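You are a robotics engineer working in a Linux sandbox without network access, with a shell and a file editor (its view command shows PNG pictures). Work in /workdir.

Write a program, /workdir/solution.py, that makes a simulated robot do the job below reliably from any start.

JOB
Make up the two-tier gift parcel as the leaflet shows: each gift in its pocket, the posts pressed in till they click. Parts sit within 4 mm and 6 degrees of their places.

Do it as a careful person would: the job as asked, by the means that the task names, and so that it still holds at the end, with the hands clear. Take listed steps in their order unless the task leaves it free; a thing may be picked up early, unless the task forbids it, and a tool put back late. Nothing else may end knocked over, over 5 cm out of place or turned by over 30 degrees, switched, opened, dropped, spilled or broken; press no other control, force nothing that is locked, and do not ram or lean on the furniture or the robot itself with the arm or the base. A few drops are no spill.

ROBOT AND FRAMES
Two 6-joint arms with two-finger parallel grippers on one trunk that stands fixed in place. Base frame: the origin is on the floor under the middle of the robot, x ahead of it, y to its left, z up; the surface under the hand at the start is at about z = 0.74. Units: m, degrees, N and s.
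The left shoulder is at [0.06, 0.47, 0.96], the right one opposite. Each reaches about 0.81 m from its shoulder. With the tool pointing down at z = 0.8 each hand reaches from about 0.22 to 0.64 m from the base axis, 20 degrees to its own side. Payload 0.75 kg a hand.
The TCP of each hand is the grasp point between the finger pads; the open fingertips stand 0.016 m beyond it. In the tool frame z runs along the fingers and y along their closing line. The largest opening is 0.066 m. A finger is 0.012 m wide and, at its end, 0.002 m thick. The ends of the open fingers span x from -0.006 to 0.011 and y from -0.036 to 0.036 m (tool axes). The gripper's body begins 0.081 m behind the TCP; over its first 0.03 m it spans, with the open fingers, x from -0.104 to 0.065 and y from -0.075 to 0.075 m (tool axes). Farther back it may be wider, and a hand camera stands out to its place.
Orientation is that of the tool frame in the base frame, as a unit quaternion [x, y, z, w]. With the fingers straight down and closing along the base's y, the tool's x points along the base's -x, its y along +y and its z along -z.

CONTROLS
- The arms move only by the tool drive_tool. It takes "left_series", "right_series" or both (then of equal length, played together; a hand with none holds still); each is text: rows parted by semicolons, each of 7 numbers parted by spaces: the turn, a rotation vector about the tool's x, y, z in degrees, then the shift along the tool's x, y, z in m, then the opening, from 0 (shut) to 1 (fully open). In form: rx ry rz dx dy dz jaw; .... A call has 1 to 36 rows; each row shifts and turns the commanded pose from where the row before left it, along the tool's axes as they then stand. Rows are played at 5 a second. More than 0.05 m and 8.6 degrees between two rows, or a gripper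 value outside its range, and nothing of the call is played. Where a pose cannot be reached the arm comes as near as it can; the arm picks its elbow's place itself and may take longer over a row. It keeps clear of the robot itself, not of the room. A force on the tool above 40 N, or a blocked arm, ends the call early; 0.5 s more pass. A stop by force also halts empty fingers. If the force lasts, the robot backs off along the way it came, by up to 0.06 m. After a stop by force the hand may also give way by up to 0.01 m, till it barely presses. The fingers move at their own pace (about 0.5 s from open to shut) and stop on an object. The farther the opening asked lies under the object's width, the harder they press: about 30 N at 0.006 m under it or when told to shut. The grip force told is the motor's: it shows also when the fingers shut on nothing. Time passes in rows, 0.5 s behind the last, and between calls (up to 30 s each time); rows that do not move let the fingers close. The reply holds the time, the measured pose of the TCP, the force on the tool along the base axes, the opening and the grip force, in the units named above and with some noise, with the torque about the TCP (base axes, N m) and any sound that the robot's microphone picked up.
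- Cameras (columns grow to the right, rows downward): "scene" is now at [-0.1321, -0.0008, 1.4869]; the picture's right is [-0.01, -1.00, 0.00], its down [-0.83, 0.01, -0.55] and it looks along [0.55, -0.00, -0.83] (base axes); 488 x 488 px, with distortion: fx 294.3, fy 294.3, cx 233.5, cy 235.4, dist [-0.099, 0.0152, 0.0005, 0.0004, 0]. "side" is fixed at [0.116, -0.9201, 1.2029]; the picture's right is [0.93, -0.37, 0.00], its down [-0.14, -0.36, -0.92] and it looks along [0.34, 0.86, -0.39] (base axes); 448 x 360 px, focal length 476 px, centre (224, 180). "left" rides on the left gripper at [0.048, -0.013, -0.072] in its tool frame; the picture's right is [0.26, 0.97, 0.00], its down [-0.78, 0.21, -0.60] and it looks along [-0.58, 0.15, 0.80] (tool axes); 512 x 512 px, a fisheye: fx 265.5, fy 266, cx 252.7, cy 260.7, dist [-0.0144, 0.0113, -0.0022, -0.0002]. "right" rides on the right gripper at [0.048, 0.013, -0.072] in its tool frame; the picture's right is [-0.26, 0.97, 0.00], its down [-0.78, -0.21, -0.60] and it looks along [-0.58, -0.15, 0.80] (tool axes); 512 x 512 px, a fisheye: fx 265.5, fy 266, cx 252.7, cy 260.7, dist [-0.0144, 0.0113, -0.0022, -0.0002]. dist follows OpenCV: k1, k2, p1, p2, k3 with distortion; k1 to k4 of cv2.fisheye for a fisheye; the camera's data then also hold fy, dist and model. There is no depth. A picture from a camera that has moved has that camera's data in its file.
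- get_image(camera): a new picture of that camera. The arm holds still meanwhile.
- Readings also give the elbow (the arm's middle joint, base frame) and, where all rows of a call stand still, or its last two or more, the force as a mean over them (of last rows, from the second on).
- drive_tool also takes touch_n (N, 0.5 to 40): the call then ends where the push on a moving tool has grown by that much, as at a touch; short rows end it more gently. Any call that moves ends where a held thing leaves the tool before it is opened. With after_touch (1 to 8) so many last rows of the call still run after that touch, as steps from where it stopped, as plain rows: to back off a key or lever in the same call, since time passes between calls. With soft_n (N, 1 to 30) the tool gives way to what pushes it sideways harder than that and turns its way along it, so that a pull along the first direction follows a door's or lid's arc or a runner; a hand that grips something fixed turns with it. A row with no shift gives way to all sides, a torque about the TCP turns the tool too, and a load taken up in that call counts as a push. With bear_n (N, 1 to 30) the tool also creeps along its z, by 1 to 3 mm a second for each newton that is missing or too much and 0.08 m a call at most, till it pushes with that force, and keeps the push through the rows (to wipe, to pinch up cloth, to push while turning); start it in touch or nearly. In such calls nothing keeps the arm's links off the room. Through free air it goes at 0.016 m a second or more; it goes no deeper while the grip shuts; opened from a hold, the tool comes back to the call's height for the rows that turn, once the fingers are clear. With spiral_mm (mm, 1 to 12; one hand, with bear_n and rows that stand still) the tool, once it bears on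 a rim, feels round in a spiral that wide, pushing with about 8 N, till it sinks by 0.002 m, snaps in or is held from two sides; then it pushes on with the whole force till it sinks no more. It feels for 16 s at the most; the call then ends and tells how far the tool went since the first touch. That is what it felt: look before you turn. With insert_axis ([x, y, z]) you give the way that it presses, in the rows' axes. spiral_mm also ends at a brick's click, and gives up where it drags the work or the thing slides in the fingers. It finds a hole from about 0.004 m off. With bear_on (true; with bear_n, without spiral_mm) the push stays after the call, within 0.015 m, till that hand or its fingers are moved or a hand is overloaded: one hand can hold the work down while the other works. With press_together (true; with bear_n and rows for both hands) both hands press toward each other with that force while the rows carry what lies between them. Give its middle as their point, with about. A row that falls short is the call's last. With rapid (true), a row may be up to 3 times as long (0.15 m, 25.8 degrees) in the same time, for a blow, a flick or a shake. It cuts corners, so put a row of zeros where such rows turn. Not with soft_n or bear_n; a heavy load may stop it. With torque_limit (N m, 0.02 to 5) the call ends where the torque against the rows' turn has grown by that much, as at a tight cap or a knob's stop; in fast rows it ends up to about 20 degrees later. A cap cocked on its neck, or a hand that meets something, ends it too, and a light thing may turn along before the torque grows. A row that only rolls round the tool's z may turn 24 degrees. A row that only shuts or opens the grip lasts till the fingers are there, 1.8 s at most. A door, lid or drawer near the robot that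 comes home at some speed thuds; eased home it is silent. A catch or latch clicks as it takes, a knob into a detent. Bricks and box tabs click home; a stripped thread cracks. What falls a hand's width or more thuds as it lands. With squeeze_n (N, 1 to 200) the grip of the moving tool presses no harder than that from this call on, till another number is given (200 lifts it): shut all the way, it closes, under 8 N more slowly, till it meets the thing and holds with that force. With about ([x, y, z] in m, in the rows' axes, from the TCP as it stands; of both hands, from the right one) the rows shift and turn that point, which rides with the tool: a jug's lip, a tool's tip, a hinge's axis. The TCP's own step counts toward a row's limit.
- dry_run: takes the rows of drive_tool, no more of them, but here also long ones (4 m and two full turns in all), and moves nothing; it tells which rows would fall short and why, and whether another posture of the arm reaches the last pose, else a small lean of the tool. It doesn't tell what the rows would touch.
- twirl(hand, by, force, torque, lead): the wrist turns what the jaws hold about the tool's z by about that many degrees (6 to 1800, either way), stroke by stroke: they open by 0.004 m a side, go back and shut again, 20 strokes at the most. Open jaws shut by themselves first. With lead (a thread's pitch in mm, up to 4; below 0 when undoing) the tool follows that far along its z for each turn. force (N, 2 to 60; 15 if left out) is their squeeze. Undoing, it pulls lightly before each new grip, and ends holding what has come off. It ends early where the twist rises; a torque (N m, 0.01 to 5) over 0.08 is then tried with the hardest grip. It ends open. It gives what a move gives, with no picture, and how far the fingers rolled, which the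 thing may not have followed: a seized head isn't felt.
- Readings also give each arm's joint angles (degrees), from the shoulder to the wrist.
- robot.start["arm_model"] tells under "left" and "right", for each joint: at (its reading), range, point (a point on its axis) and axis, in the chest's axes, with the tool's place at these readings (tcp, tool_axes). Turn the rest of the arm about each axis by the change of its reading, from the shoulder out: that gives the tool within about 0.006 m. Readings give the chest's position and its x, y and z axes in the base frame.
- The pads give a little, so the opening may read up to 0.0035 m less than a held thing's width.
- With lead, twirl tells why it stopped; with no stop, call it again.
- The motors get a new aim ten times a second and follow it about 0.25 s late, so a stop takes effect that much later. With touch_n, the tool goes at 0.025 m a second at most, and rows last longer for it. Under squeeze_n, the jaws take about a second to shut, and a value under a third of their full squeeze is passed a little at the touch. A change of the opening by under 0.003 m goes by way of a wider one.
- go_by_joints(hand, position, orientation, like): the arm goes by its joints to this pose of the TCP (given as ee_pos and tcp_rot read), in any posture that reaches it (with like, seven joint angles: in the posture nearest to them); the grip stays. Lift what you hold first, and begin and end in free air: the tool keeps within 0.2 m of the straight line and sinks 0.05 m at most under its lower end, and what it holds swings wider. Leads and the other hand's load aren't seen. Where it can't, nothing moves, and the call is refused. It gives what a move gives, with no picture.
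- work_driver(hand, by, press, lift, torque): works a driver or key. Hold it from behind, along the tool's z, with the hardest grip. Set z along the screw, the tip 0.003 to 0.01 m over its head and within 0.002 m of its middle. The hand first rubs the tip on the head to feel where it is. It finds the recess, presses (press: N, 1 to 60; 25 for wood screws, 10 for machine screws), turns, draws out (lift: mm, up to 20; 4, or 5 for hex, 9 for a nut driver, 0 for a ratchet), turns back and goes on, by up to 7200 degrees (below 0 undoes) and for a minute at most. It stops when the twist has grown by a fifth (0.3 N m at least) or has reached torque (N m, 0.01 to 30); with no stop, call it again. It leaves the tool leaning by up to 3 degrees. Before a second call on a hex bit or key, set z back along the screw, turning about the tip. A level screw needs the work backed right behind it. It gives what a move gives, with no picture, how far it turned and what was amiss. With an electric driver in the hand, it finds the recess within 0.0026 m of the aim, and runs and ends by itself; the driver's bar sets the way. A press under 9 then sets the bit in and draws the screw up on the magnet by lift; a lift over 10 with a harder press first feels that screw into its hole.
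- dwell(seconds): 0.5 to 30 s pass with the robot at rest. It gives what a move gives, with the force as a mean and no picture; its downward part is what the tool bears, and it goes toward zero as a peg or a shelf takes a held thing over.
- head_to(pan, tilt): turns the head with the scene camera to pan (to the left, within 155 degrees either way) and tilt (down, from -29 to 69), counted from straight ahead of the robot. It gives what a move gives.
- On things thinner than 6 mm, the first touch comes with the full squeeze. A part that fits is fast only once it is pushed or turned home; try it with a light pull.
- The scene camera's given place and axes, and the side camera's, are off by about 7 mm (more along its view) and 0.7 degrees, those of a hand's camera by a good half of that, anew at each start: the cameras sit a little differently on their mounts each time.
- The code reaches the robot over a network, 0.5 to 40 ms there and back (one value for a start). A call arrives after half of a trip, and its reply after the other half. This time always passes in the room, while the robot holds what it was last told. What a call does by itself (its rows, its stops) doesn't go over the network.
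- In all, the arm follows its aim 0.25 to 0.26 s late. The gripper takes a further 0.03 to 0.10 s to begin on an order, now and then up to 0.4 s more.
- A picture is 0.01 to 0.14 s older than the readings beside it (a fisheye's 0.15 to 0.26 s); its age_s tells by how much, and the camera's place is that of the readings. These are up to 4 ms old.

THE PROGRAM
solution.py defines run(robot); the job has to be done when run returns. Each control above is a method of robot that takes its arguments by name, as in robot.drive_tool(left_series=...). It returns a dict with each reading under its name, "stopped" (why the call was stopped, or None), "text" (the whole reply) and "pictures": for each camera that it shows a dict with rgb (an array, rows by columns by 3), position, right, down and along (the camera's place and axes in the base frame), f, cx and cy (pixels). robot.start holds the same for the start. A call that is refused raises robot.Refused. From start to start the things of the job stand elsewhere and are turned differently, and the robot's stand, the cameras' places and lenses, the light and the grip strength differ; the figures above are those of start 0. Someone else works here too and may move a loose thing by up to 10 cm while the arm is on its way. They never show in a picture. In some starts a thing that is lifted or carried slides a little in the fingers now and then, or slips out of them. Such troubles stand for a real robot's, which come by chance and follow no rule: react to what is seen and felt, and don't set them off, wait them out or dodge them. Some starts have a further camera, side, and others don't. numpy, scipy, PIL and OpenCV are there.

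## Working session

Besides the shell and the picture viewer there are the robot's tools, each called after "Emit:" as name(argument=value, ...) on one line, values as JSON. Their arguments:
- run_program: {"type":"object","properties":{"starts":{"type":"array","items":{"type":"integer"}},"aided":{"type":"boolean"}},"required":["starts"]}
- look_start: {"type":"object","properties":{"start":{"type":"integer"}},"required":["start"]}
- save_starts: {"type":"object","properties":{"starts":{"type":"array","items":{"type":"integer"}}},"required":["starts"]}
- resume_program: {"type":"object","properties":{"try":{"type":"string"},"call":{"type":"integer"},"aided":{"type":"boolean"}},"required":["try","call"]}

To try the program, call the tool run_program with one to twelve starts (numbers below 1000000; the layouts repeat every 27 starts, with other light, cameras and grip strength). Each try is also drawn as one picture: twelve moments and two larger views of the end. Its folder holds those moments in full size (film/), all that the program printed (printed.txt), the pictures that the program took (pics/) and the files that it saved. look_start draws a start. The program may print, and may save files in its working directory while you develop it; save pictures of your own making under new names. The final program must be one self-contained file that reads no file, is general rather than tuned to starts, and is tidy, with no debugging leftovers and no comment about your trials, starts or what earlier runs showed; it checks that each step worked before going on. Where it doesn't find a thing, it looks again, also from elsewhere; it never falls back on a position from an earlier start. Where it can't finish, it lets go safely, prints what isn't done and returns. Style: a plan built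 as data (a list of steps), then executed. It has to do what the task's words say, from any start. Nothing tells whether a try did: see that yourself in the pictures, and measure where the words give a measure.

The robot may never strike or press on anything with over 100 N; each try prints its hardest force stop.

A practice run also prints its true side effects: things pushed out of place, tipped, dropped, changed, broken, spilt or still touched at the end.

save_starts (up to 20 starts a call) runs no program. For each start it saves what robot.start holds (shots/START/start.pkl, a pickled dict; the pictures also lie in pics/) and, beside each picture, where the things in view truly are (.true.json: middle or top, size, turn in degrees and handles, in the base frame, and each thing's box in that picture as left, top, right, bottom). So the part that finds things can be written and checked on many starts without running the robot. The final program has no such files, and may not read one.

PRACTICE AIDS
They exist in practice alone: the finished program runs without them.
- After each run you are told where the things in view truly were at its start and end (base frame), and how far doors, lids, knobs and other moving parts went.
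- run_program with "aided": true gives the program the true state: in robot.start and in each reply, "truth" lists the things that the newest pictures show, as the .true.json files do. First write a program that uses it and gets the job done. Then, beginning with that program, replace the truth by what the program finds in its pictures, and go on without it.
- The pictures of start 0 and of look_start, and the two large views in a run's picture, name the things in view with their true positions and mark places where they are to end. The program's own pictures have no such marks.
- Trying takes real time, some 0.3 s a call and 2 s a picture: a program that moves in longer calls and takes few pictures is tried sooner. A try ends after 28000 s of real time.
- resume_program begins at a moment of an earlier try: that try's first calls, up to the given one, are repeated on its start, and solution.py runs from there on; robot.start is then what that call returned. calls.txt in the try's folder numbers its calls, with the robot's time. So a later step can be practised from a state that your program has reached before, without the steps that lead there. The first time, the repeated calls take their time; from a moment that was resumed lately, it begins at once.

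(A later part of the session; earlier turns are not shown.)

Emit:
run_program(starts=[135,136,137,142,143,145,146,147,148,150,153,161])

```text
start 135: the program ran to its end; ended at 1474 s after 845 calls; force stops 0; side effects: none; picture: runs/047_start135/film.png
truly, at the start (base frame, m): large rattan tray middle [0.446, -0.027, 0.756], turned -170.0 degrees; tea carton middle [0.454, 0.386, 0.786], turned -160.0 degrees; coffee carton middle [0.624, 0.412, 0.786], turned -115.0 degrees; date carton middle [0.643, 0.003, 0.778], turned 113.0 degrees; small jam jar middle [0.323, 0.382, 0.776], turned -34.0 degrees; small honey jar middle [0.541, 0.338, 0.776], turned -92.0 degrees; small jam jar middle [0.304, 0.18, 0.772], turned -174.0 degrees; small honey jar middle [0.657, 0.321, 0.773], turned -38.0 degrees; small rattan tray middle [0.359, -0.36, 0.764], turned -100.0 degrees; sweet carton middle [0.583, 0.132, 0.754], turned -103.0 degrees; sweet carton middle [0.609, 0.501, 0.767], turned -110.0 degrees; sweet carton middle [0.348, 0.482, 0.754], turned 100.0 degrees; sweet carton middle [0.395, 0.246, 0.775], turned -91.0 degrees; sweet carton middle [0.526, 0.141, 0.767], turned 171.0 degrees; greeting sign middle [0.501, -0.399, 0.771], turned -86.0 degrees; rattan arch middle [0.589, -0.298, 0.8], turned -86.0 degrees
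truly, at the end (base frame, m): large rattan tray middle [0.376, -0.012, 0.756], turned -90.0 degrees; tea carton middle [0.411, 0.054, 0.784], turned 91.0 degrees; coffee carton middle [0.411, -0.012, 0.784], turned 90.0 degrees; date carton middle [0.413, -0.078, 0.784], turned 91.0 degrees; small jam jar middle [0.33, -0.043, 0.774], turned -46.0 degrees; small honey jar middle [0.33, -0.104, 0.774], turned -120.0 degrees; small jam jar middle [0.328, 0.076, 0.774], turned -88.0 degrees; small honey jar middle [0.327, 0.017, 0.774], turned -60.0 degrees; small rattan tray middle [0.411, -0.011, 0.86], turned -89.0 degrees; sweet carton middle [0.423, 0.065, 0.877], turned 88.0 degrees; sweet carton middle [0.423, 0.027, 0.877], turned -178.0 degrees; sweet carton middle [0.422, -0.012, 0.877], turned -89.0 degrees; sweet carton middle [0.425, -0.05, 0.877], turned 1.0 degrees; sweet carton middle [0.425, -0.087, 0.877], turned -179.0 degrees; greeting sign middle [0.381, -0.012, 0.873], turned -89.0 degrees; rattan arch middle [0.413, -0.012, 0.902], turned -89.0 degrees

start 136: the program ran to its end; ended at 1651 s after 922 calls; force stops 0; side effects: none; picture: runs/047_start136/film.png
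truly, at the start (base frame, m): large rattan tray middle [0.42, -0.095, 0.756], turned 88.0 degrees; tea carton middle [0.455, 0.093, 0.786], turned 18.0 degrees; coffee carton middle [0.661, 0.307, 0.783], turned 156.0 degrees; date carton middle [0.632, 0.01, 0.778], turned -21.0 degrees; small jam jar middle [0.35, 0.331, 0.776], turned -32.0 degrees; small honey jar middle [0.513, 0.426, 0.768], turned 55.0 degrees; small jam jar middle [0.513, 0.182, 0.776], turned 116.0 degrees; small honey jar middle [0.689, 0.197, 0.768], turned -95.0 degrees; small rattan tray middle [0.387, -0.4, 0.764], turned -90.0 degrees; sweet carton middle [0.392, 0.399, 0.767], turned 34.0 degrees; sweet carton middle [0.7, 0.365, 0.767], turned -177.0 degrees; sweet carton middle [0.658, 0.077, 0.767], turned -14.0 degrees; sweet carton middle [0.336, 0.162, 0.775], turned -46.0 degrees; sweet carton middle [0.335, 0.094, 0.775], turned -87.0 degrees; greeting sign middle [0.507, -0.495, 0.771], turned -90.0 degrees; rattan arch middle [0.602, -0.4, 0.8], turned -90.0 degrees
truly, at the end (base frame, m): large rattan tray middle [0.379, -0.065, 0.756], turned -90.0 degrees; tea carton middle [0.414, 0.0, 0.784], turned -89.0 degrees; coffee carton middle [0.413, -0.064, 0.784], turned 90.0 degrees; date carton middle [0.413, -0.13, 0.784], turned -90.0 degrees; small jam jar middle [0.33, 0.023, 0.774], turned -52.0 degrees; small honey jar middle [0.331, -0.035, 0.774], turned 17.0 degrees; small jam jar middle [0.33, -0.097, 0.774], turned 100.0 degrees; small honey jar middle [0.331, -0.156, 0.774], turned -122.0 degrees; small rattan tray middle [0.414, -0.065, 0.86], turned -89.0 degrees; sweet carton middle [0.427, -0.142, 0.877], turned 91.0 degrees; sweet carton middle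 [0.427, -0.104, 0.877], turned 91.0 degrees; sweet carton middle [0.426, -0.066, 0.877], turned -89.0 degrees; sweet carton middle [0.424, -0.028, 0.877], turned -90.0 degrees; sweet carton middle [0.425, 0.011, 0.877], turned -90.0 degrees; greeting sign middle [0.383, -0.065, 0.873], turned 91.0 degrees; rattan arch middle [0.414, -0.066, 0.902], turned -89.0 degrees

start 137: the program ran to its end; ended at 1482 s after 891 calls; force stops 0; side effects: none; picture: runs/047_start137/film.png
truly, at the start (base frame, m): large rattan tray middle [0.487, -0.112, 0.756], turned -161.0 degrees; tea carton middle [0.421, 0.088, 0.786], turned -76.0 degrees; coffee carton middle [0.367, 0.426, 0.778], turned 1.0 degrees; date carton middle [0.359, 0.183, 0.786], turned -144.0 degrees; small jam jar middle [0.442, 0.181, 0.776], turned -74.0 degrees; small honey jar middle [0.567, 0.394, 0.762], turned 7.0 degrees; small jam jar middle [0.492, 0.38, 0.768], turned 53.0 degrees; small honey jar middle [0.601, 0.085, 0.776], turned -88.0 degrees; small rattan tray middle [0.394, -0.455, 0.764], turned 88.0 degrees; sweet carton middle [0.511, 0.193, 0.775], turned -33.0 degrees; sweet carton middle [0.428, 0.306, 0.775], turned -48.0 degrees; sweet carton middle [0.485, 0.255, 0.775], turned -79.0 degrees; sweet carton middle [0.583, 0.154, 0.775], turned -74.0 degrees; sweet carton middle [0.675, 0.062, 0.767], turned -123.0 degrees; greeting sign middle [0.507, -0.495, 0.771], turned -90.0 degrees; rattan arch middle [0.602, -0.4, 0.8], turned -90.0 degrees
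truly, at the end (base frame, m): large rattan tray middle [0.387, -0.064, 0.756], turned -90.0 degrees; tea carton middle [0.42, 0.003, 0.784], turned -90.0 degrees; coffee carton middle [0.422, -0.065, 0.784], turned 90.0 degrees; date carton middle [0.423, -0.13, 0.784], turned 90.0 degrees; small jam jar middle [0.339, -0.095, 0.774], turned -76.0 degrees; small honey jar middle [0.339, -0.033, 0.774], turned -69.0 degrees; small jam jar middle [0.339, 0.025, 0.774], turned -66.0 degrees; small honey jar middle [0.338, -0.155, 0.774], turned -139.0 degrees; small rattan tray middle [0.422, -0.064, 0.86], turned -89.0 degrees; sweet carton middle [0.435, -0.141, 0.877], turned -89.0 degrees; sweet carton middle [0.432, -0.027, 0.877], turned -179.0 degrees; sweet carton middle [0.433, -0.064, 0.877], turned 1.0 degrees; sweet carton middle [0.435, -0.103, 0.877], turned -90.0 degrees; sweet carton middle [0.432, 0.011, 0.877], turned -180.0 degrees; greeting sign middle [0.392, -0.065, 0.873], turned 90.0 degrees; rattan arch middle [0.421, -0.064, 0.902], turned -89.0 degrees

start 142: the program ran to its end; ended at 1291 s after 806 calls; force stops 0; side effects: none; picture: runs/047_start142/film.png
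truly, at the start (base frame, m): large rattan tray middle [0.515, -0.022, 0.756], turned -170.0 degrees; tea carton middle [0.345, 0.37, 0.786], turned 162.0 degrees; coffee carton middle [0.365, 0.252, 0.786], turned 13.0 degrees; date carton middle [0.555, 0.285, 0.786], turned 145.0 degrees; small jam jar middle [0.529, 0.359, 0.776], turned -151.0 degrees; small honey jar middle [0.497, 0.137, 0.768], turned 89.0 degrees; small jam jar middle [0.492, 0.489, 0.768], turned 103.0 degrees; small honey jar middle [0.361, 0.156, 0.772], turned 30.0 degrees; small rattan tray middle [0.385, -0.317, 0.764], turned 75.0 degrees; sweet carton middle [0.594, 0.415, 0.775], turned -126.0 degrees; sweet carton middle [0.636, 0.321, 0.775], turned 152.0 degrees; sweet carton middle [0.504, 0.427, 0.775], turned -147.0 degrees; sweet carton middle [0.491, 0.291, 0.775], turned -62.0 degrees; sweet carton middle [0.612, 0.134, 0.767], turned -6.0 degrees; greeting sign middle [0.507, -0.395, 0.771], turned -90.0 degrees; rattan arch middle [0.602, -0.3, 0.8], turned -90.0 degrees
truly, at the end (base frame, m): large rattan tray middle [0.434, 0.003, 0.756], turned 180.0 degrees; tea carton middle [0.501, -0.033, 0.784], turned 0.0 degrees; coffee carton middle [0.434, -0.033, 0.784], turned 180.0 degrees; date carton middle [0.368, -0.033, 0.784], turned 180.0 degrees; small jam jar middle [0.525, 0.05, 0.774], turned -167.0 degrees; small honey jar middle [0.465, 0.05, 0.774], turned 94.0 degrees; small jam jar middle [0.405, 0.05, 0.774], turned 107.0 degrees; small honey jar middle [0.344, 0.05, 0.774], turned 72.0 degrees; small rattan tray middle [0.435, -0.033, 0.86], turned -180.0 degrees; sweet carton middle [0.511, -0.045, 0.877], turned 90.0 degrees; sweet carton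 middle [0.473, -0.046, 0.877], turned 90.0 degrees; sweet carton middle [0.434, -0.046, 0.877], turned 0.0 degrees; sweet carton middle [0.397, -0.046, 0.877], turned -179.0 degrees; sweet carton middle [0.358, -0.045, 0.877], turned 0.0 degrees; greeting sign middle [0.436, -0.003, 0.873], turned 180.0 degrees; rattan arch middle [0.435, -0.033, 0.902], turned -180.0 degrees

start 143: the program ran to its end; ended at 1602 s after 1077 calls; force stops 0; side effects: none; picture: runs/047_start143/film.png
truly, at the start (base frame, m): large rattan tray middle [0.482, -0.095, 0.756], turned -90.0 degrees; tea carton middle [0.506, 0.423, 0.778], turned -78.0 degrees; coffee carton middle [0.602, 0.415, 0.778], turned -69.0 degrees; date carton middle [0.597, 0.227, 0.786], turned 71.0 degrees; small jam jar middle [0.35, 0.18, 0.776], turned 79.0 degrees; small honey jar middle [0.516, 0.154, 0.776], turned 84.0 degrees; small jam jar middle [0.696, 0.156, 0.768], turned 92.0 degrees; small honey jar middle [0.536, 0.218, 0.776], turned 90.0 degrees; small rattan tray middle [0.419, -0.422, 0.764], turned -85.0 degrees; sweet carton middle [0.451, 0.277, 0.775], turned -27.0 degrees; sweet carton middle [0.691, 0.307, 0.767], turned -114.0 degrees; sweet carton middle [0.376, 0.308, 0.775], turned -53.0 degrees; sweet carton middle [0.342, -0.072, 0.767], turned 175.0 degrees; sweet carton middle [0.619, 0.016, 0.767], turned 176.0 degrees; greeting sign middle [0.5, -0.497, 0.771], turned -87.0 degrees; rattan arch middle [0.59, -0.397, 0.8], turned -87.0 degrees
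truly, at the end (base frame, m): large rattan tray middle [0.391, -0.07, 0.756], turned -90.0 degrees; tea carton middle [0.427, -0.005, 0.784], turned -90.0 degrees; coffee carton middle [0.427, -0.071, 0.784], turned -90.0 degrees; date carton middle [0.426, -0.137, 0.784], turned 91.0 degrees; small jam jar middle [0.343, -0.102, 0.774], turned 98.0 degrees; small honey jar middle [0.344, -0.041, 0.774], turned 90.0 degrees; small jam jar middle [0.344, 0.019, 0.774], turned 83.0 degrees; small honey jar middle [0.343, -0.162, 0.774], turned 140.0 degrees; small rattan tray middle [0.427, -0.071, 0.86], turned -90.0 degrees; sweet carton middle [0.439, -0.148, 0.877], turned 0.0 degrees; sweet carton middle [0.439, -0.034, 0.877], turned -180.0 degrees; sweet carton middle [0.44, -0.072, 0.877], turned 90.0 degrees; sweet carton middle [0.439, -0.11, 0.877], turned -90.0 degrees; sweet carton middle [0.438, 0.006, 0.877], turned 180.0 degrees; greeting sign middle [0.397, -0.07, 0.873], turned 90.0 degrees; rattan arch middle [0.427, -0.072, 0.902], turned -90.0 degrees

start 145: the program ran to its end; ended at 1239 s after 745 calls; force stops 0; side effects: none; picture: runs/047_start145/film.png
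truly, at the start (base frame, m): large rattan tray middle [0.436, 0.006, 0.756], turned -91.0 degrees; tea carton middle [0.723, 0.337, 0.778], turned -40.0 degrees; coffee carton middle [0.408, 0.509, 0.778], turned -114.0 degrees; date carton middle [0.559, 0.491, 0.778], turned -125.0 degrees; small jam jar middle [0.304, 0.432, 0.776], turned -113.0 degrees; small honey jar middle [0.576, 0.183, 0.776], turned -64.0 degrees; small jam jar middle [0.408, 0.304, 0.776], turned -85.0 degrees; small honey jar middle [0.398, 0.227, 0.776], turned -7.0 degrees; small rattan tray middle [0.337, -0.3, 0.764], turned -90.0 degrees; sweet carton middle [0.422, 0.386, 0.775], turned -88.0 degrees; sweet carton middle [0.589, -0.063, 0.767], turned -87.0 degrees; sweet carton middle [0.638, 0.255, 0.767], turned 137.0 degrees; sweet carton middle [0.475, 0.207, 0.775], turned 74.0 degrees; sweet carton middle [0.493, 0.322, 0.775], turned 125.0 degrees; greeting sign middle [0.457, -0.395, 0.771], turned -90.0 degrees; rattan arch middle [0.552, -0.3, 0.8], turned -90.0 degrees
truly, at the end (base frame, m): large rattan tray middle [0.331, 0.023, 0.756], turned -90.0 degrees; tea carton middle [0.367, 0.088, 0.784], turned -90.0 degrees; coffee carton middle [0.366, 0.022, 0.784], turned 90.0 degrees; date carton middle [0.366, -0.043, 0.784], turned 90.0 degrees; small jam jar middle [0.283, 0.112, 0.774], turned -167.0 degrees; small honey jar middle [0.283, -0.068, 0.774], turned -62.0 degrees; small jam jar middle [0.284, -0.008, 0.774], turned -85.0 degrees; small honey jar middle [0.284, 0.053, 0.774], turned -23.0 degrees; small rattan tray middle [0.366, 0.023, 0.86], turned -89.0 degrees; sweet carton middle [0.377, 0.098, 0.877], turned -179.0 degrees; sweet carton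 middle [0.377, 0.062, 0.877], turned 0.0 degrees; sweet carton middle [0.379, 0.022, 0.877], turned 91.0 degrees; sweet carton middle [0.379, -0.015, 0.877], turned 92.0 degrees; sweet carton middle [0.379, -0.054, 0.877], turned 91.0 degrees; greeting sign middle [0.334, 0.023, 0.873], turned -89.0 degrees; rattan arch middle [0.367, 0.023, 0.902], turned -89.0 degrees

start 146: the program ran to its end; ended at 1375 s after 808 calls; force stops 0; side effects: none; picture: runs/047_start146/film.png
truly, at the start (base frame, m): large rattan tray middle [0.489, -0.001, 0.756], turned -10.0 degrees; tea carton middle [0.479, 0.509, 0.778], turned 165.0 degrees; coffee carton middle [0.392, 0.518, 0.778], turned 1.0 degrees; date carton middle [0.704, 0.423, 0.757], turned 91.0 degrees; small jam jar middle [0.394, 0.349, 0.776], turned 88.0 degrees; small honey jar middle [0.553, 0.234, 0.776], turned -176.0 degrees; small jam jar middle [0.7, 0.291, 0.768], turned -124.0 degrees; small honey jar middle [0.481, 0.17, 0.776], turned -144.0 degrees; small rattan tray middle [0.387, -0.3, 0.764], turned -90.0 degrees; sweet carton middle [0.384, 0.411, 0.775], turned -17.0 degrees; sweet carton middle [0.605, 0.18, 0.775], turned 69.0 degrees; sweet carton middle [0.673, 0.494, 0.767], turned 112.0 degrees; sweet carton middle [0.449, 0.287, 0.775], turned -72.0 degrees; sweet carton middle [0.608, 0.243, 0.775], turned -123.0 degrees; greeting sign middle [0.507, -0.395, 0.771], turned -90.0 degrees; rattan arch middle [0.602, -0.3, 0.8], turned -90.0 degrees
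truly, at the end (base frame, m): large rattan tray middle [0.387, -0.002, 0.756], turned -90.0 degrees; tea carton middle [0.423, 0.064, 0.784], turned 90.0 degrees; coffee carton middle [0.423, -0.002, 0.784], turned -90.0 degrees; date carton middle [0.423, -0.069, 0.784], turned 90.0 degrees; small jam jar middle [0.34, -0.033, 0.774], turned 84.0 degrees; small honey jar middle [0.34, 0.028, 0.774], turned 170.0 degrees; small jam jar middle [0.338, 0.088, 0.774], turned -152.0 degrees; small honey jar middle [0.34, -0.093, 0.774], turned -157.0 degrees; small rattan tray middle [0.423, -0.002, 0.86], turned -89.0 degrees; sweet carton middle [0.435, -0.079, 0.877], turned 91.0 degrees; sweet carton middle [0.435, 0.036, 0.877], turned 0.0 degrees; sweet carton middle [0.436, -0.003, 0.877], turned 0.0 degrees; sweet carton middle [0.436, -0.04, 0.877], turned -90.0 degrees; sweet carton middle [0.434, 0.074, 0.877], turned -180.0 degrees; greeting sign middle [0.392, -0.002, 0.873], turned -89.0 degrees; rattan arch middle [0.423, -0.002, 0.902], turned -89.0 degrees

start 147: the program ran to its end; ended at 1499 s after 897 calls; force stops 0; side effects: none; picture: runs/047_start147/film.png
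truly, at the start (base frame, m): large rattan tray middle [0.549, 0.094, 0.756], turned 170.0 degrees; tea carton middle [0.471, 0.262, 0.786], turned -162.0 degrees; coffee carton middle [0.564, 0.338, 0.786], turned 158.0 degrees; date carton middle [0.685, 0.254, 0.786], turned -177.0 degrees; small jam jar middle [0.398, 0.425, 0.776], turned -163.0 degrees; small honey jar middle [0.669, 0.553, 0.768], turned -58.0 degrees; small jam jar middle [0.349, 0.103, 0.768], turned -176.0 degrees; small honey jar middle [0.591, 0.427, 0.776], turned 33.0 degrees; small rattan tray middle [0.435, -0.227, 0.764], turned -111.0 degrees; sweet carton middle [0.451, 0.538, 0.767], turned -113.0 degrees; sweet carton middle [0.559, 0.568, 0.767], turned 164.0 degrees; sweet carton middle [0.725, 0.417, 0.767], turned -131.0 degrees; sweet carton middle [0.358, 0.026, 0.767], turned -12.0 degrees; sweet carton middle [0.393, 0.531, 0.767], turned -56.0 degrees; greeting sign middle [0.557, -0.345, 0.771], turned -90.0 degrees; rattan arch middle [0.652, -0.25, 0.8], turned -90.0 degrees
truly, at the end (base frame, m): large rattan tray middle [0.476, 0.021, 0.756], turned 179.0 degrees; tea carton middle [0.542, -0.016, 0.784], turned 179.0 degrees; coffee carton middle [0.474, -0.014, 0.784], turned 179.0 degrees; date carton middle [0.409, -0.013, 0.784], turned 179.0 degrees; small jam jar middle [0.448, 0.068, 0.774], turned 140.0 degrees; small honey jar middle [0.388, 0.072, 0.774], turned -117.0 degrees; small jam jar middle [0.568, 0.066, 0.774], turned 178.0 degrees; small honey jar middle [0.508, 0.068, 0.774], turned -24.0 degrees; small rattan tray middle [0.476, -0.014, 0.86], turned 179.0 degrees; sweet carton middle [0.4, -0.026, 0.877], turned -90.0 degrees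; sweet carton middle [0.438, -0.026, 0.877], turned 178.0 degrees; sweet carton middle [0.477, -0.027, 0.877], turned -91.0 degrees; sweet carton middle [0.515, -0.027, 0.877], turned 179.0 degrees; sweet carton middle [0.553, -0.028, 0.877], turned -91.0 degrees; greeting sign middle [0.477, 0.016, 0.873], turned 179.0 degrees; rattan arch middle [0.475, -0.014, 0.902], turned 0.0 degrees

start 148: the program ran to its end; ended at 1494 s after 844 calls; force stops 0; side effects: none; picture: runs/047_start148/film.png
truly, at the start (base frame, m): large rattan tray middle [0.463, 0.031, 0.756], turned 169.0 degrees; tea carton middle [0.654, 0.293, 0.784], turned -151.0 degrees; coffee carton middle [0.71, 0.353, 0.757], turned -117.0 degrees; date carton middle [0.562, 0.252, 0.786], turned 116.0 degrees; small jam jar middle [0.37, 0.455, 0.772], turned 141.0 degrees; small honey jar middle [0.486, 0.233, 0.776], turned 115.0 degrees; small jam jar middle [0.587, 0.493, 0.768], turned -137.0 degrees; small honey jar middle [0.354, 0.273, 0.776], turned 175.0 degrees; small rattan tray middle [0.379, -0.389, 0.764], turned 74.0 degrees; sweet carton middle [0.541, 0.338, 0.775], turned 146.0 degrees; sweet carton middle [0.474, 0.307, 0.775], turned 27.0 degrees; sweet carton middle [0.378, 0.353, 0.775], turned -73.0 degrees; sweet carton middle [0.584, 0.388, 0.775], turned 156.0 degrees; sweet carton middle [0.487, 0.487, 0.754], turned 2.0 degrees; greeting sign middle [0.506, -0.387, 0.771], turned -91.0 degrees; rattan arch middle [0.603, -0.294, 0.8], turned -91.0 degrees
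truly, at the end (base frame, m): large rattan tray middle [0.425, 0.024, 0.756], turned 180.0 degrees; tea carton middle [0.492, -0.013, 0.784], turned 180.0 degrees; coffee carton middle [0.425, -0.012, 0.784], turned -180.0 degrees; date carton middle [0.36, -0.012, 0.784], turned 180.0 degrees; small jam jar middle [0.516, 0.07, 0.774], turned 21.0 degrees; small honey jar middle [0.335, 0.072, 0.774], turned 94.0 degrees; small jam jar middle [0.396, 0.071, 0.774], turned 177.0 degrees; small honey jar middle [0.456, 0.07, 0.774], turned 162.0 degrees; small rattan tray middle [0.426, -0.012, 0.86], turned 180.0 degrees; sweet carton middle [0.502, -0.026, 0.877], turned -180.0 degrees; sweet carton middle [0.464, -0.026, 0.877], turned 1.0 degrees; sweet carton middle [0.426, -0.025, 0.877], turned 89.0 degrees; sweet carton middle [0.388, -0.025, 0.877], turned -179.0 degrees; sweet carton middle [0.351, -0.023, 0.877], turned -90.0 degrees; greeting sign middle [0.427, 0.016, 0.873], turned 180.0 degrees; rattan arch middle [0.425, -0.012, 0.902], turned 180.0 degrees

start 150: the program ran to its end; ended at 1726 s after 998 calls; force stops 0; side effects: none; picture: runs/047_start150/film.png
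truly, at the start (base frame, m): large rattan tray middle [0.486, -0.106, 0.756], turned -88.0 degrees; tea carton middle [0.5, 0.288, 0.786], turned -148.0 degrees; coffee carton middle [0.611, 0.175, 0.786], turned 86.0 degrees; date carton middle [0.335, -0.062, 0.778], turned 146.0 degrees; small jam jar middle [0.485, 0.372, 0.768], turned 92.0 degrees; small honey jar middle [0.63, 0.281, 0.776], turned 108.0 degrees; small jam jar middle [0.595, 0.098, 0.776], turned -23.0 degrees; small honey jar middle [0.34, 0.216, 0.776], turned -96.0 degrees; small rattan tray middle [0.383, -0.404, 0.764], turned -90.0 degrees; sweet carton middle [0.356, 0.099, 0.775], turned -56.0 degrees; sweet carton middle [0.682, 0.166, 0.767], turned 99.0 degrees; sweet carton middle [0.393, 0.285, 0.775], turned 167.0 degrees; sweet carton middle [0.392, 0.377, 0.767], turned -145.0 degrees; sweet carton middle [0.694, 0.402, 0.767], turned 177.0 degrees; greeting sign middle [0.504, -0.499, 0.771], turned -90.0 degrees; rattan arch middle [0.598, -0.403, 0.8], turned -90.0 degrees
truly, at the end (base frame, m): large rattan tray middle [0.386, -0.081, 0.756], turned -91.0 degrees; tea carton middle [0.422, -0.016, 0.784], turned 90.0 degrees; coffee carton middle [0.42, -0.08, 0.784], turned 89.0 degrees; date carton middle [0.421, -0.147, 0.784], turned 89.0 degrees; small jam jar middle [0.34, 0.01, 0.774], turned 56.0 degrees; small honey jar middle [0.336, -0.172, 0.774], turned 145.0 degrees; small jam jar middle [0.337, -0.11, 0.774], turned -39.0 degrees; small honey jar middle [0.339, -0.052, 0.774], turned -101.0 degrees; small rattan tray middle [0.421, -0.082, 0.86], turned -90.0 degrees; sweet carton middle [0.434, -0.158, 0.877], turned 180.0 degrees; sweet carton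 middle [0.433, -0.045, 0.877], turned 1.0 degrees; sweet carton middle [0.433, -0.083, 0.877], turned -90.0 degrees; sweet carton middle [0.434, -0.121, 0.877], turned -90.0 degrees; sweet carton middle [0.432, -0.007, 0.877], turned 90.0 degrees; greeting sign middle [0.391, -0.081, 0.873], turned 90.0 degrees; rattan arch middle [0.424, -0.082, 0.902], turned -90.0 degrees

start 153: the program ran to its end; ended at 1400 s after 826 calls; force stops 0; side effects: none; picture: runs/047_start153/film.png
truly, at the start (base frame, m): large rattan tray middle [0.422, -0.048, 0.756], turned -92.0 degrees; tea carton middle [0.368, 0.183, 0.786], turned -179.0 degrees; coffee carton middle [0.64, 0.218, 0.778], turned -19.0 degrees; date carton middle [0.314, 0.365, 0.786], turned -69.0 degrees; small jam jar middle [0.426, 0.437, 0.768], turned 3.0 degrees; small honey jar middle [0.529, 0.442, 0.768], turned 46.0 degrees; small jam jar middle [0.525, 0.339, 0.776], turned 146.0 degrees; small honey jar middle [0.547, 0.214, 0.776], turned -180.0 degrees; small rattan tray middle [0.321, -0.401, 0.764], turned -104.0 degrees; sweet carton middle [0.447, 0.322, 0.775], turned 70.0 degrees; sweet carton middle [0.387, 0.298, 0.775], turned 179.0 degrees; sweet carton middle [0.571, 0.059, 0.767], turned 71.0 degrees; sweet carton middle [0.63, 0.16, 0.754], turned -54.0 degrees; sweet carton middle [0.427, 0.245, 0.775], turned -31.0 degrees; greeting sign middle [0.457, -0.445, 0.771], turned -90.0 degrees; rattan arch middle [0.552, -0.35, 0.8], turned -90.0 degrees
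truly, at the end (base frame, m): large rattan tray middle [0.335, -0.012, 0.756], turned -90.0 degrees; tea carton middle [0.37, 0.054, 0.784], turned 90.0 degrees; coffee carton middle [0.37, -0.013, 0.784], turned -90.0 degrees; date carton middle [0.37, -0.08, 0.784], turned -90.0 degrees; small jam jar middle [0.287, 0.076, 0.774], turned -124.0 degrees; small honey jar middle [0.288, -0.103, 0.774], turned -5.0 degrees; small jam jar middle [0.287, -0.043, 0.774], turned 123.0 degrees; small honey jar middle [0.286, 0.017, 0.774], turned 79.0 degrees; small rattan tray middle [0.37, -0.012, 0.86], turned -90.0 degrees; sweet carton middle [0.381, 0.063, 0.877], turned 0.0 degrees; sweet carton middle [0.383, -0.051, 0.877], turned 91.0 degrees; sweet carton middle [0.382, -0.012, 0.877], turned 1.0 degrees; sweet carton middle [0.381, 0.026, 0.877], turned -90.0 degrees; sweet carton middle [0.382, -0.089, 0.877], turned 90.0 degrees; greeting sign middle [0.341, -0.013, 0.873], turned -90.0 degrees; rattan arch middle [0.37, -0.013, 0.902], turned -89.0 degrees

start 161: the program ran to its end; ended at 2135 s after 1161 calls; force stops 0; side effects: none; picture: runs/047_start161/film.png
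truly, at the start (base frame, m): large rattan tray middle [0.481, -0.085, 0.756], turned -96.0 degrees; tea carton middle [0.653, 0.311, 0.757], turned -70.0 degrees; coffee carton middle [0.315, -0.063, 0.778], turned -39.0 degrees; date carton middle [0.651, 0.18, 0.778], turned -11.0 degrees; small jam jar middle [0.542, 0.199, 0.776], turned -43.0 degrees; small honey jar middle [0.29, 0.356, 0.772], turned -64.0 degrees; small jam jar middle [0.392, 0.293, 0.776], turned -90.0 degrees; small honey jar middle [0.44, 0.411, 0.768], turned 41.0 degrees; small rattan tray middle [0.35, -0.464, 0.764], turned 83.0 degrees; sweet carton middle [0.426, 0.142, 0.775], turned 24.0 degrees; sweet carton middle [0.473, 0.237, 0.775], turned 150.0 degrees; sweet carton middle [0.489, 0.372, 0.754], turned 176.0 degrees; sweet carton middle [0.285, 0.088, 0.775], turned 136.0 degrees; sweet carton middle [0.321, 0.16, 0.775], turned 177.0 degrees; greeting sign middle [0.461, -0.494, 0.771], turned -89.0 degrees; rattan arch middle [0.554, -0.397, 0.8], turned -89.0 degrees
truly, at the end (base frame, m): large rattan tray middle [0.338, -0.073, 0.756], turned -91.0 degrees; tea carton middle [0.374, -0.008, 0.784], turned -91.0 degrees; coffee carton middle [0.372, -0.074, 0.784], turned 89.0 degrees; date carton middle [0.373, -0.141, 0.784], turned -90.0 degrees; small jam jar middle [0.291, -0.104, 0.774], turned -75.0 degrees; small honey jar middle [0.289, -0.164, 0.774], turned 138.0 degrees; small jam jar middle [0.291, 0.017, 0.774], turned 163.0 degrees; small honey jar middle [0.29, -0.044, 0.774], turned -77.0 degrees; small rattan tray middle [0.373, -0.073, 0.86], turned -90.0 degrees; sweet carton middle [0.385, -0.149, 0.877], turned 90.0 degrees; sweet carton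 middle [0.386, -0.036, 0.877], turned 90.0 degrees; sweet carton middle [0.385, -0.074, 0.877], turned 0.0 degrees; sweet carton middle [0.385, -0.112, 0.877], turned -90.0 degrees; sweet carton middle [0.384, 0.003, 0.877], turned 89.0 degrees; greeting sign middle [0.344, -0.073, 0.873], turned 90.0 degrees; rattan arch middle [0.373, -0.073, 0.902], turned -90.0 degrees
```

```bash
cd /workdir/dev; python3 q.py 047 | grep -v "contents\|^ *$" | sed 's/<refit large tray 2[^>]*>//' | tr '\n' ' ' | sed 's/##/\n##/g; s/  */ /g; s/|[0-9]*[a-z]*:[LR]\[[0-9,]*\] \(\* \)\?-\?[0-3]\.[0-9] //g' | cut -c1-1700
```

```text
## 047_start135 18 rms 1.17 (orange 0.48 l90) (jam 0.42 l15) (honey 0.39 l17) (arch 0.30 l1) (blue 0.27 l90) |89SITElar:R[6,6] |111-dat:R[60,60] <at grasp [1.2 1. 4. 0.5 -0.5 0.3] [-0.1 -0.1 0.5 -0.4 -0.3 -0. ] F 1.5> <in hand 1 0.76 [5.9 1.3 6.2 0. 1.5 0.1] w 54.0 loose #9> |111-dat:L[24,24] |290hon:L[19,36] <in hand 1 0.16 [-0.3 0.5 0.1 -0.1 0.4 0. ] w 42.2 #35> 1.3 |369pos:R[36,36] <in hand 1 0.00 [-0.1 0.2 0.1 -0. -0. 0. ] w 12.4 #53> * 0.6 <refit large tray 3 0.00 [-0.1 0.5 -0.2 0.1 -0. -0.1] #87> |667pin:L[6,6] !! ASTRAY [0. -1. -2.4 -0.4 1.5 0.2] 0.6 |695blu:L[20,20] |695blu:L[42,48] <in hand 1 0.08 [-0. 0.3 0. 0.1 -0. 0. ] w 27.1 #134> <in hand 3 0.50 [-7.4 0.4 1. -1.7 -5.2 -1. ] w 27.1 loose 301 369 [1.1 0.6 0.1] [0.6 0.4 0.1] [-0.3 -0. 0.6] #138> 0.3 CP 845 end t 1474.3 cpu 172 02:16:12 
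## 047_start136 18 rms 1.08 (sign 0.71 l4) (jam 0.36 l0) (coffee 0.51 l11) |82SITElar:R[6,6] |82-tea:L[0,0] |82SITElar:R[6,6] |82-blu:L[1,0] |82SITElar:R[6,6] |526sma:R[0,0] <refit small tray 1 0.83 [-14.1 -15.3 0.2 -0.2 -0.1 3.9] loose #101> !! SHIFTED |562blu:L[48,48] <refit blue sweet 1 0.16 [0.3 0.1 1.8 1. 0.3 0.7] #111> !! Could not put the sweets in the small tray: the blue sweet carton has moved. <refit blue sweet 3 0.00 [-0. 0. 0.7 0.1 0. 0. ] #117> (blue 0.39 l1) |740sig:R[0,0] p3.8 !! TEXT ["right hand out of reach, approached as far as the arm can: row 1 (row 1: the arm can't take that pose from this posture; short by 0.0 m and 4.0 degrees)"] 2 [array !! Could not set the arch in its holes: the right arm fell short. <sits arch 4 0.50 [8.4 -0.7 -0.9 0.5 10.9 -3.7] loose #175> <sits arch 4 0.50 [8.4 -0.7 -0.9 0.5 10.9 -3.7] loose #176> CP 922 end t 1651.2 cpu 179 02:18:25 
## 047_start137 18 rms 0.82 (blue 0.48 l51) (honey 0.58 l90) |77SITElar:R[0,0] |77-tea:L[0,0] |77SITElar:R[0,0] |124dat:L[48,48] ppppp15.4 p2.0 |276hon:L[43,42] <at grasp [2. -2.4 5. -0.7 -0.6 -0.1] [-0. -0.2 0. 0.4 -0.3 -0.2] F 1.9> 1.6 |598blu:L[18,18] |652pin:L[42,42] !! ASTRAY [-0.2 -0.9 -0.9 0.1 0.7 0. ] 1.3 |681ora:L[30,30] !! ASTRAY [0.1 -1.3 -0.7 0.3 0.6 0.1] 1.1 |741blu:L[51,12] <refit small tray 4 0.18 [1.4 0. 0.2 -0. -0. 0.1] #165> CP 891 end t 1482.4 cpu 157 02:15:51 
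## 047_start142 18 rms 0.87 (honey 0.38 l14) |70SITElar:R[12,12] |450sma:R[0,0] p-0.2 |582pin:L[24,24] <in hand 1 0.00 [1. 0. 0.7 0. -0. -0. ] w 26.9 #112> <in hand 3 0.66 [-3.2 1.6 7.8 -0.1 10.6 1.6] w 26.9 loose 211 300 [-0.2 -0.3 -0.4] [-0.1 -0.3 0.4] [-0.3 0. 0.8] #116> 1.4 |615blu:L[24,24] ppppp21.8 <in hand 3 0.59 [6.1 0.1 1.6 0.6 -15.2 -0.8] w 27.1 loose 93 173 [-0.1 0.4 -0.2] [0.2 0.4 -0. ] [0. 0. -0.] #127> ppppp7.9 4.3 CP 806 end t 1291.1 cpu 127 02:15:01 
## 047_start143 18 rms 0.81 |70SITElar:R[0,0] |70-pin:L[12,12] |70SITElar:R[0,0] |294jam:L[41,42] <at grasp [1.5 -0.5 3.5 -0.1 -0.2 0.1] [0. -0.1 -0.1 -0.6 -0.2 0.4] F 2.8> 0.6 |359pos:R[12,12] !! ASTRAY [-0.1 0.9 1.1 0.3 -0.6 -0.4] <in hand 1 0.19 [-0.4 0.6 0.1 -0.1 -0.1 0. ] w 12.4 #49> * p0.4 |400pos:R[0,0] * pppp0.2 |658blu:R[54,54] <in hand 1 0.18 [-0. -0.7 -0.2 0.6 0. 0.3] w 26.9 #119> <in hand 3 0.76 [-3.9 6.8 3.5 15.4 -1.1 12.7] w 26.9 loose #120> |762arc:R[1,0] <in hand 1 0.18 [0.1 1.2 0.3 -0. 0.1 0.5] w 10.5 #145> ppppp7.6 <in hand 1 0.15 [0. 0.6 0.2 -0.1 -0.2 0.4] w 10.3 #152> ppppp14.8 ppppp14.8 <in hand 1 0.16 [0.3 0.8 0.5 -0. -0.3 0.4] w 10.5 #166> ppppp14.1 <in hand 1 0.15 [-0.3 0.4 0.1 0. -0. 0.1] w 10.1 #173> <in hand 3 0.49 [0.9 0. -1.7 8.7 0.5 -0.8] w 10.1 loose 86 127 [-0.6 0.1 -0.4] [0.7 -1. 1. ] [0.2 0.7 -1.4] #177> 1.7 CP 1077 end t 1602.5 cpu 138 02:20:21 
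## 047_start145 18 rms 1.11 |70SITElar:L[6,6] <at grasp [0. -2.5 4. -0.5 -0.1 -0.6] [0. -0.5 -0. -0.2 -0.1 0.5] F 2.3> |120cof:L[0,0] <in hand 1 0.05 [-0.1 0.3 0.4 0.1 0.2 0.1] w 32.1 #13> 0.0 |378pos:R[0,0] p2.4 * + <refit large tray 4 0.14 [-0.1 -0.2 0.2 -0. -0. 0. ] #76> |593pin:R[31,30] <at grasp [2.8 3.1 4.5 0.4 -0.6 0.8] [-0. 0.1 -0.9 0.2 0.2 -0.7] F 1.1> 0.7 CP 745 end t 1238.6 cpu 118 02:11:55 
## 047_start146 18 rms 0.71 (date 0.74 l92) (blue 0.37 l1) |70SITElar:L[6,6] |70-hon:L[0,0] |70SITElar:L[6,6] |111dat:L[34,36] |163cof:L[6,6] <in hand 1 0.07 [-1.1 0. 0.2 0.1 0.4 0.1] w 32.4 #24> 0.3 |622pin:L[12,12] <at grasp [-1.7 1.3 -4.5 0.2 0.7 0. ] [0.1 0. -0.3 0. 0.2 0.1] F 1.9> 0.5 !! TEXT ["right hand out of reach, approached as far as the arm can: row 1 (row 1: the arm can't take that pose from this posture; short by 0.0 m and 3.0 degrees)"] 2 [array !! Could not set the arch in its holes: the right arm fell short. CP 808 end t 1375.1 cpu 131 02:14:45 
## 047_start147 18 rms 0.75 |70SITElar:L[12,12] |70-jam:L[1,0] |70SITElar:L[12,12] |70-pin:L[0,0] |70SITElar:L[12,12] <at grasp [2.5 -2.2 4.9 -0.5 -0.7 0.1] [0.1 -0.1 -0.4 -0.2 0. -0.2] F 1.7> |194dat:L[24,24] !! ASTRAY [-0. 1.4 -0.2 -0.1 -0.5 -0.1] -0.6 |231jam:L[18,18] <refit jam jar 1 0.00 [0. 0.5 0. -0. 0. 0. ] #26> !! Could not put the jars in the front row: the jam jar has moved. * + |772arc:R[21,21] ppppp7.1 3.2 !! TEXT ['right hand out of reach, approached as far as the arm can: row 1 (row 1: the arm is stretched; short by 0.0 m and 3.0 degrees)'] 2 [array([44.1, 48.4, 37.4, 11. , !! Could not set the arch in its holes: the right arm fell short. <refit small tray 4 0.15 [-0. 0.1 0.1 0. -0.1 -0. ] #183> CP 897 end t 1498.7 cpu 149 02:17:08 
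## 047_start148 18 rms 0.89 (sign 0.81 l4) (blue 0.64 l90) (tea 0.66 l13) (jam 0.45 l14) (coffee 0.51 l92) |77SITElar:L[6,6] |132cof:L[34,36] <at grasp [-2. -0.1 -4.3 0.2 0.3 0.1] [-0.1 -0.1 0.5 0.1 -0.5 -0.1] F 2.7> |132cof:L[24,66] <sits coffee 1 0.77 [12. -1.8 -9.2 -5.1 -14.1 -3.4] loose #26> |209dat:L[0,0] <in hand 1 0.78 [-0.4 0.5 7.8 0.6 1. 0.2] w 32.3 loose #31> -0.7 |594pin:L[30,30] <refit pink sweet 1 0.00 [-0.1 -0. 1.4 0. 0.3 0. ] #126> !! Could not put the sweets in the small tray: the pink sweet carton has moved. CP 844 end t 1494.2 cpu 150 02:16:21 
## 047_start150 18 rms 0.81 |70SITElar:R[0,0] |70-dat:L[6,6] |70SITElar:R[0,0] !! Could not set the large tray within reach: the large tray has slipped out of the fingers. !! TEXT ['stopped in row 2 (right hand): the held thing left the tool; the commanded pose is now the measured one'] 2 [array([5.1, -21.7, 105.1, 0.1, 90.3, -0.3])] [5.8 -20. !! ASTRAY [0.7 1.6 -0.1 -1.6 -0.2 1.5] <refit date 4 0.84 [-0.2 -0.8 -22. 1.1 1.7 -0.3] looseloose #12> |126SITElar:R[0,0] |145dat:L[36,36] |263hon:L[42,42] <at grasp [-2.9 0.9 -5.8 0.1 0.7 0.1] [0. 0. 0.2 -0.2 0. -0. ] F 2.0> <in hand 1 0.15 [-0.2 -0.4 0. 0. 0.1 -0. ] w 42.2 #63> 0.8 |366jam:L[0,0] <in hand 1 0.00 [-0. 0.1 0. -0. -0. -0. ] w 39.5 #80> !! sought in hand 0.26 <in hand 3 0.14 [-0.9 -0.5 7.2 0.6 7.1 -0.1] w 39.5 loose 0 0 #84> !! Could not put the jars in the front row: the jam jar is not seen well in the hand. <in hand 1 0.13 [-0.4 0.1 -0.1 -0.1 -0.1 0. ] w 39.5 #87> <in hand 1 0.12 [0. 0.1 -0. -0. 0.1 0. ] w 39.5 #88> <refit jam jar 3 0.51 [-4. 0.9 -22.9 1.1 3.1 -0.3] looseloose #120> |428jam:L[0,0] <in hand 1 0.00 [-0.2 -0.2 0. 0. -0. -0. ] w 41.9 #123> 1.3 |461pos:R[18,18] * ppppp-1.0 |531pos:R[12,12] * pp-0.2 * + |693blu:L[18,18] |748pin:L[42,42] <in hand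 1 0.00 [-0.8 -0.2 -0.5 -0. -0.5 -0. ] w 27.1 #197> 2.0 !! TEXT ["right hand out of reach, approached as far as the arm can: row 1 (row 1: the arm can't take that pose from this posture; short by 0.0 m and 4.0 degrees)"] 2 [array !! Could not set the arch in its holes: the right arm fell short. CP 998 end t 1726.3 cpu 167 02:18:12 
## 047_start153 18 rms 1.11 (pink 0.63 l90) |69SITElar:R[0,0] |205jam:L[0,0] <in hand 1 0.11 [-0.5 -0.1 0. -0. 0.1 -0. ] w 42.2 #25> 0.8 |310pos:R[30,30] * pp0.7 |356pos:R[18,18] <in hand 1 0.00 [0. 0. 0. 0. 0. 0.] w 12.5 #51> * 1.3 |609pin:L[30,30] |669blu:L[0,0] <refit blue sweet 1 0.00 [0.2 -0.1 1.5 -0. 0.1 -0. ] #123> !! Could not put the sweets in the small tray: the blue sweet carton has moved. CP 826 end t 1399.7 cpu 125 02:12:33 
## 047_start161 18 rms 0.84 (tea 0.60 l90) (orange 0.44 l90) (honey 0.37 l12) |77SITElar:R[0,0] |77-cof:L[6,6] <at grasp [-2.4 0.2 -4.1 0.3 0.4 0.4] [-0.1 0.1 -0.5 -0.2 0.3 -0. ] F 1.0> |77SITElar:R[0,0] |77-pin:L[1,0] |77SITElar:R[0,0] |203tea:L[18,18] <at grasp [1.6 -0.7 4.4 -0.1 -0.3 0.3] [0. -0.2 -0.2 -0.1 0.3 -0.1] F 2.1> |203tea:L[36,54] |203tea:L[0,0] <in hand 1 0.80 [-0.8 -0.4 4.8 -0.5 -0. -0.1] w 32.6 loose #29> -0.6 |313jam:L[12,12] <in hand 1 0.12 [0.8 -0.2 0.8 0. 0. -0. ] w 42.6 #42> 0.5 |388jam:L[0,0] <in hand 1 0.15 [-0.2 -0.3 -0. -0. 0.1 0. ] w 42.8 #55> 0.8 |421pos:R[12,12] * p-0.8 <refit large tray 4 0.18 [-0.2 0.4 0.5 0.1 0. 0. ] #99> !! Could not set the arch in its holes: the arch does not sit in its place. !! Could not check the arch: the arch does not sit in its place. <refit small tray 2 0.17 [-0.1 0.2 -0.3 0. 0. -0. ] #209> !! Could not check the arch: the arch does not sit in its place. <refit small tray 3 0.00 [-0.3 -0.6 -0.2 0. 0. -0. ] #242> |1109arc:R[6,6] <at grasp [0.2 0.6 3.5 0.3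 0.2 -0. ] [-0.2 -0.1 -0.6 0.2 0.5 0.1] F 2.5> pp-2.0 CP 1161 end t 2135.2 cpu 208 02:23:59 
```

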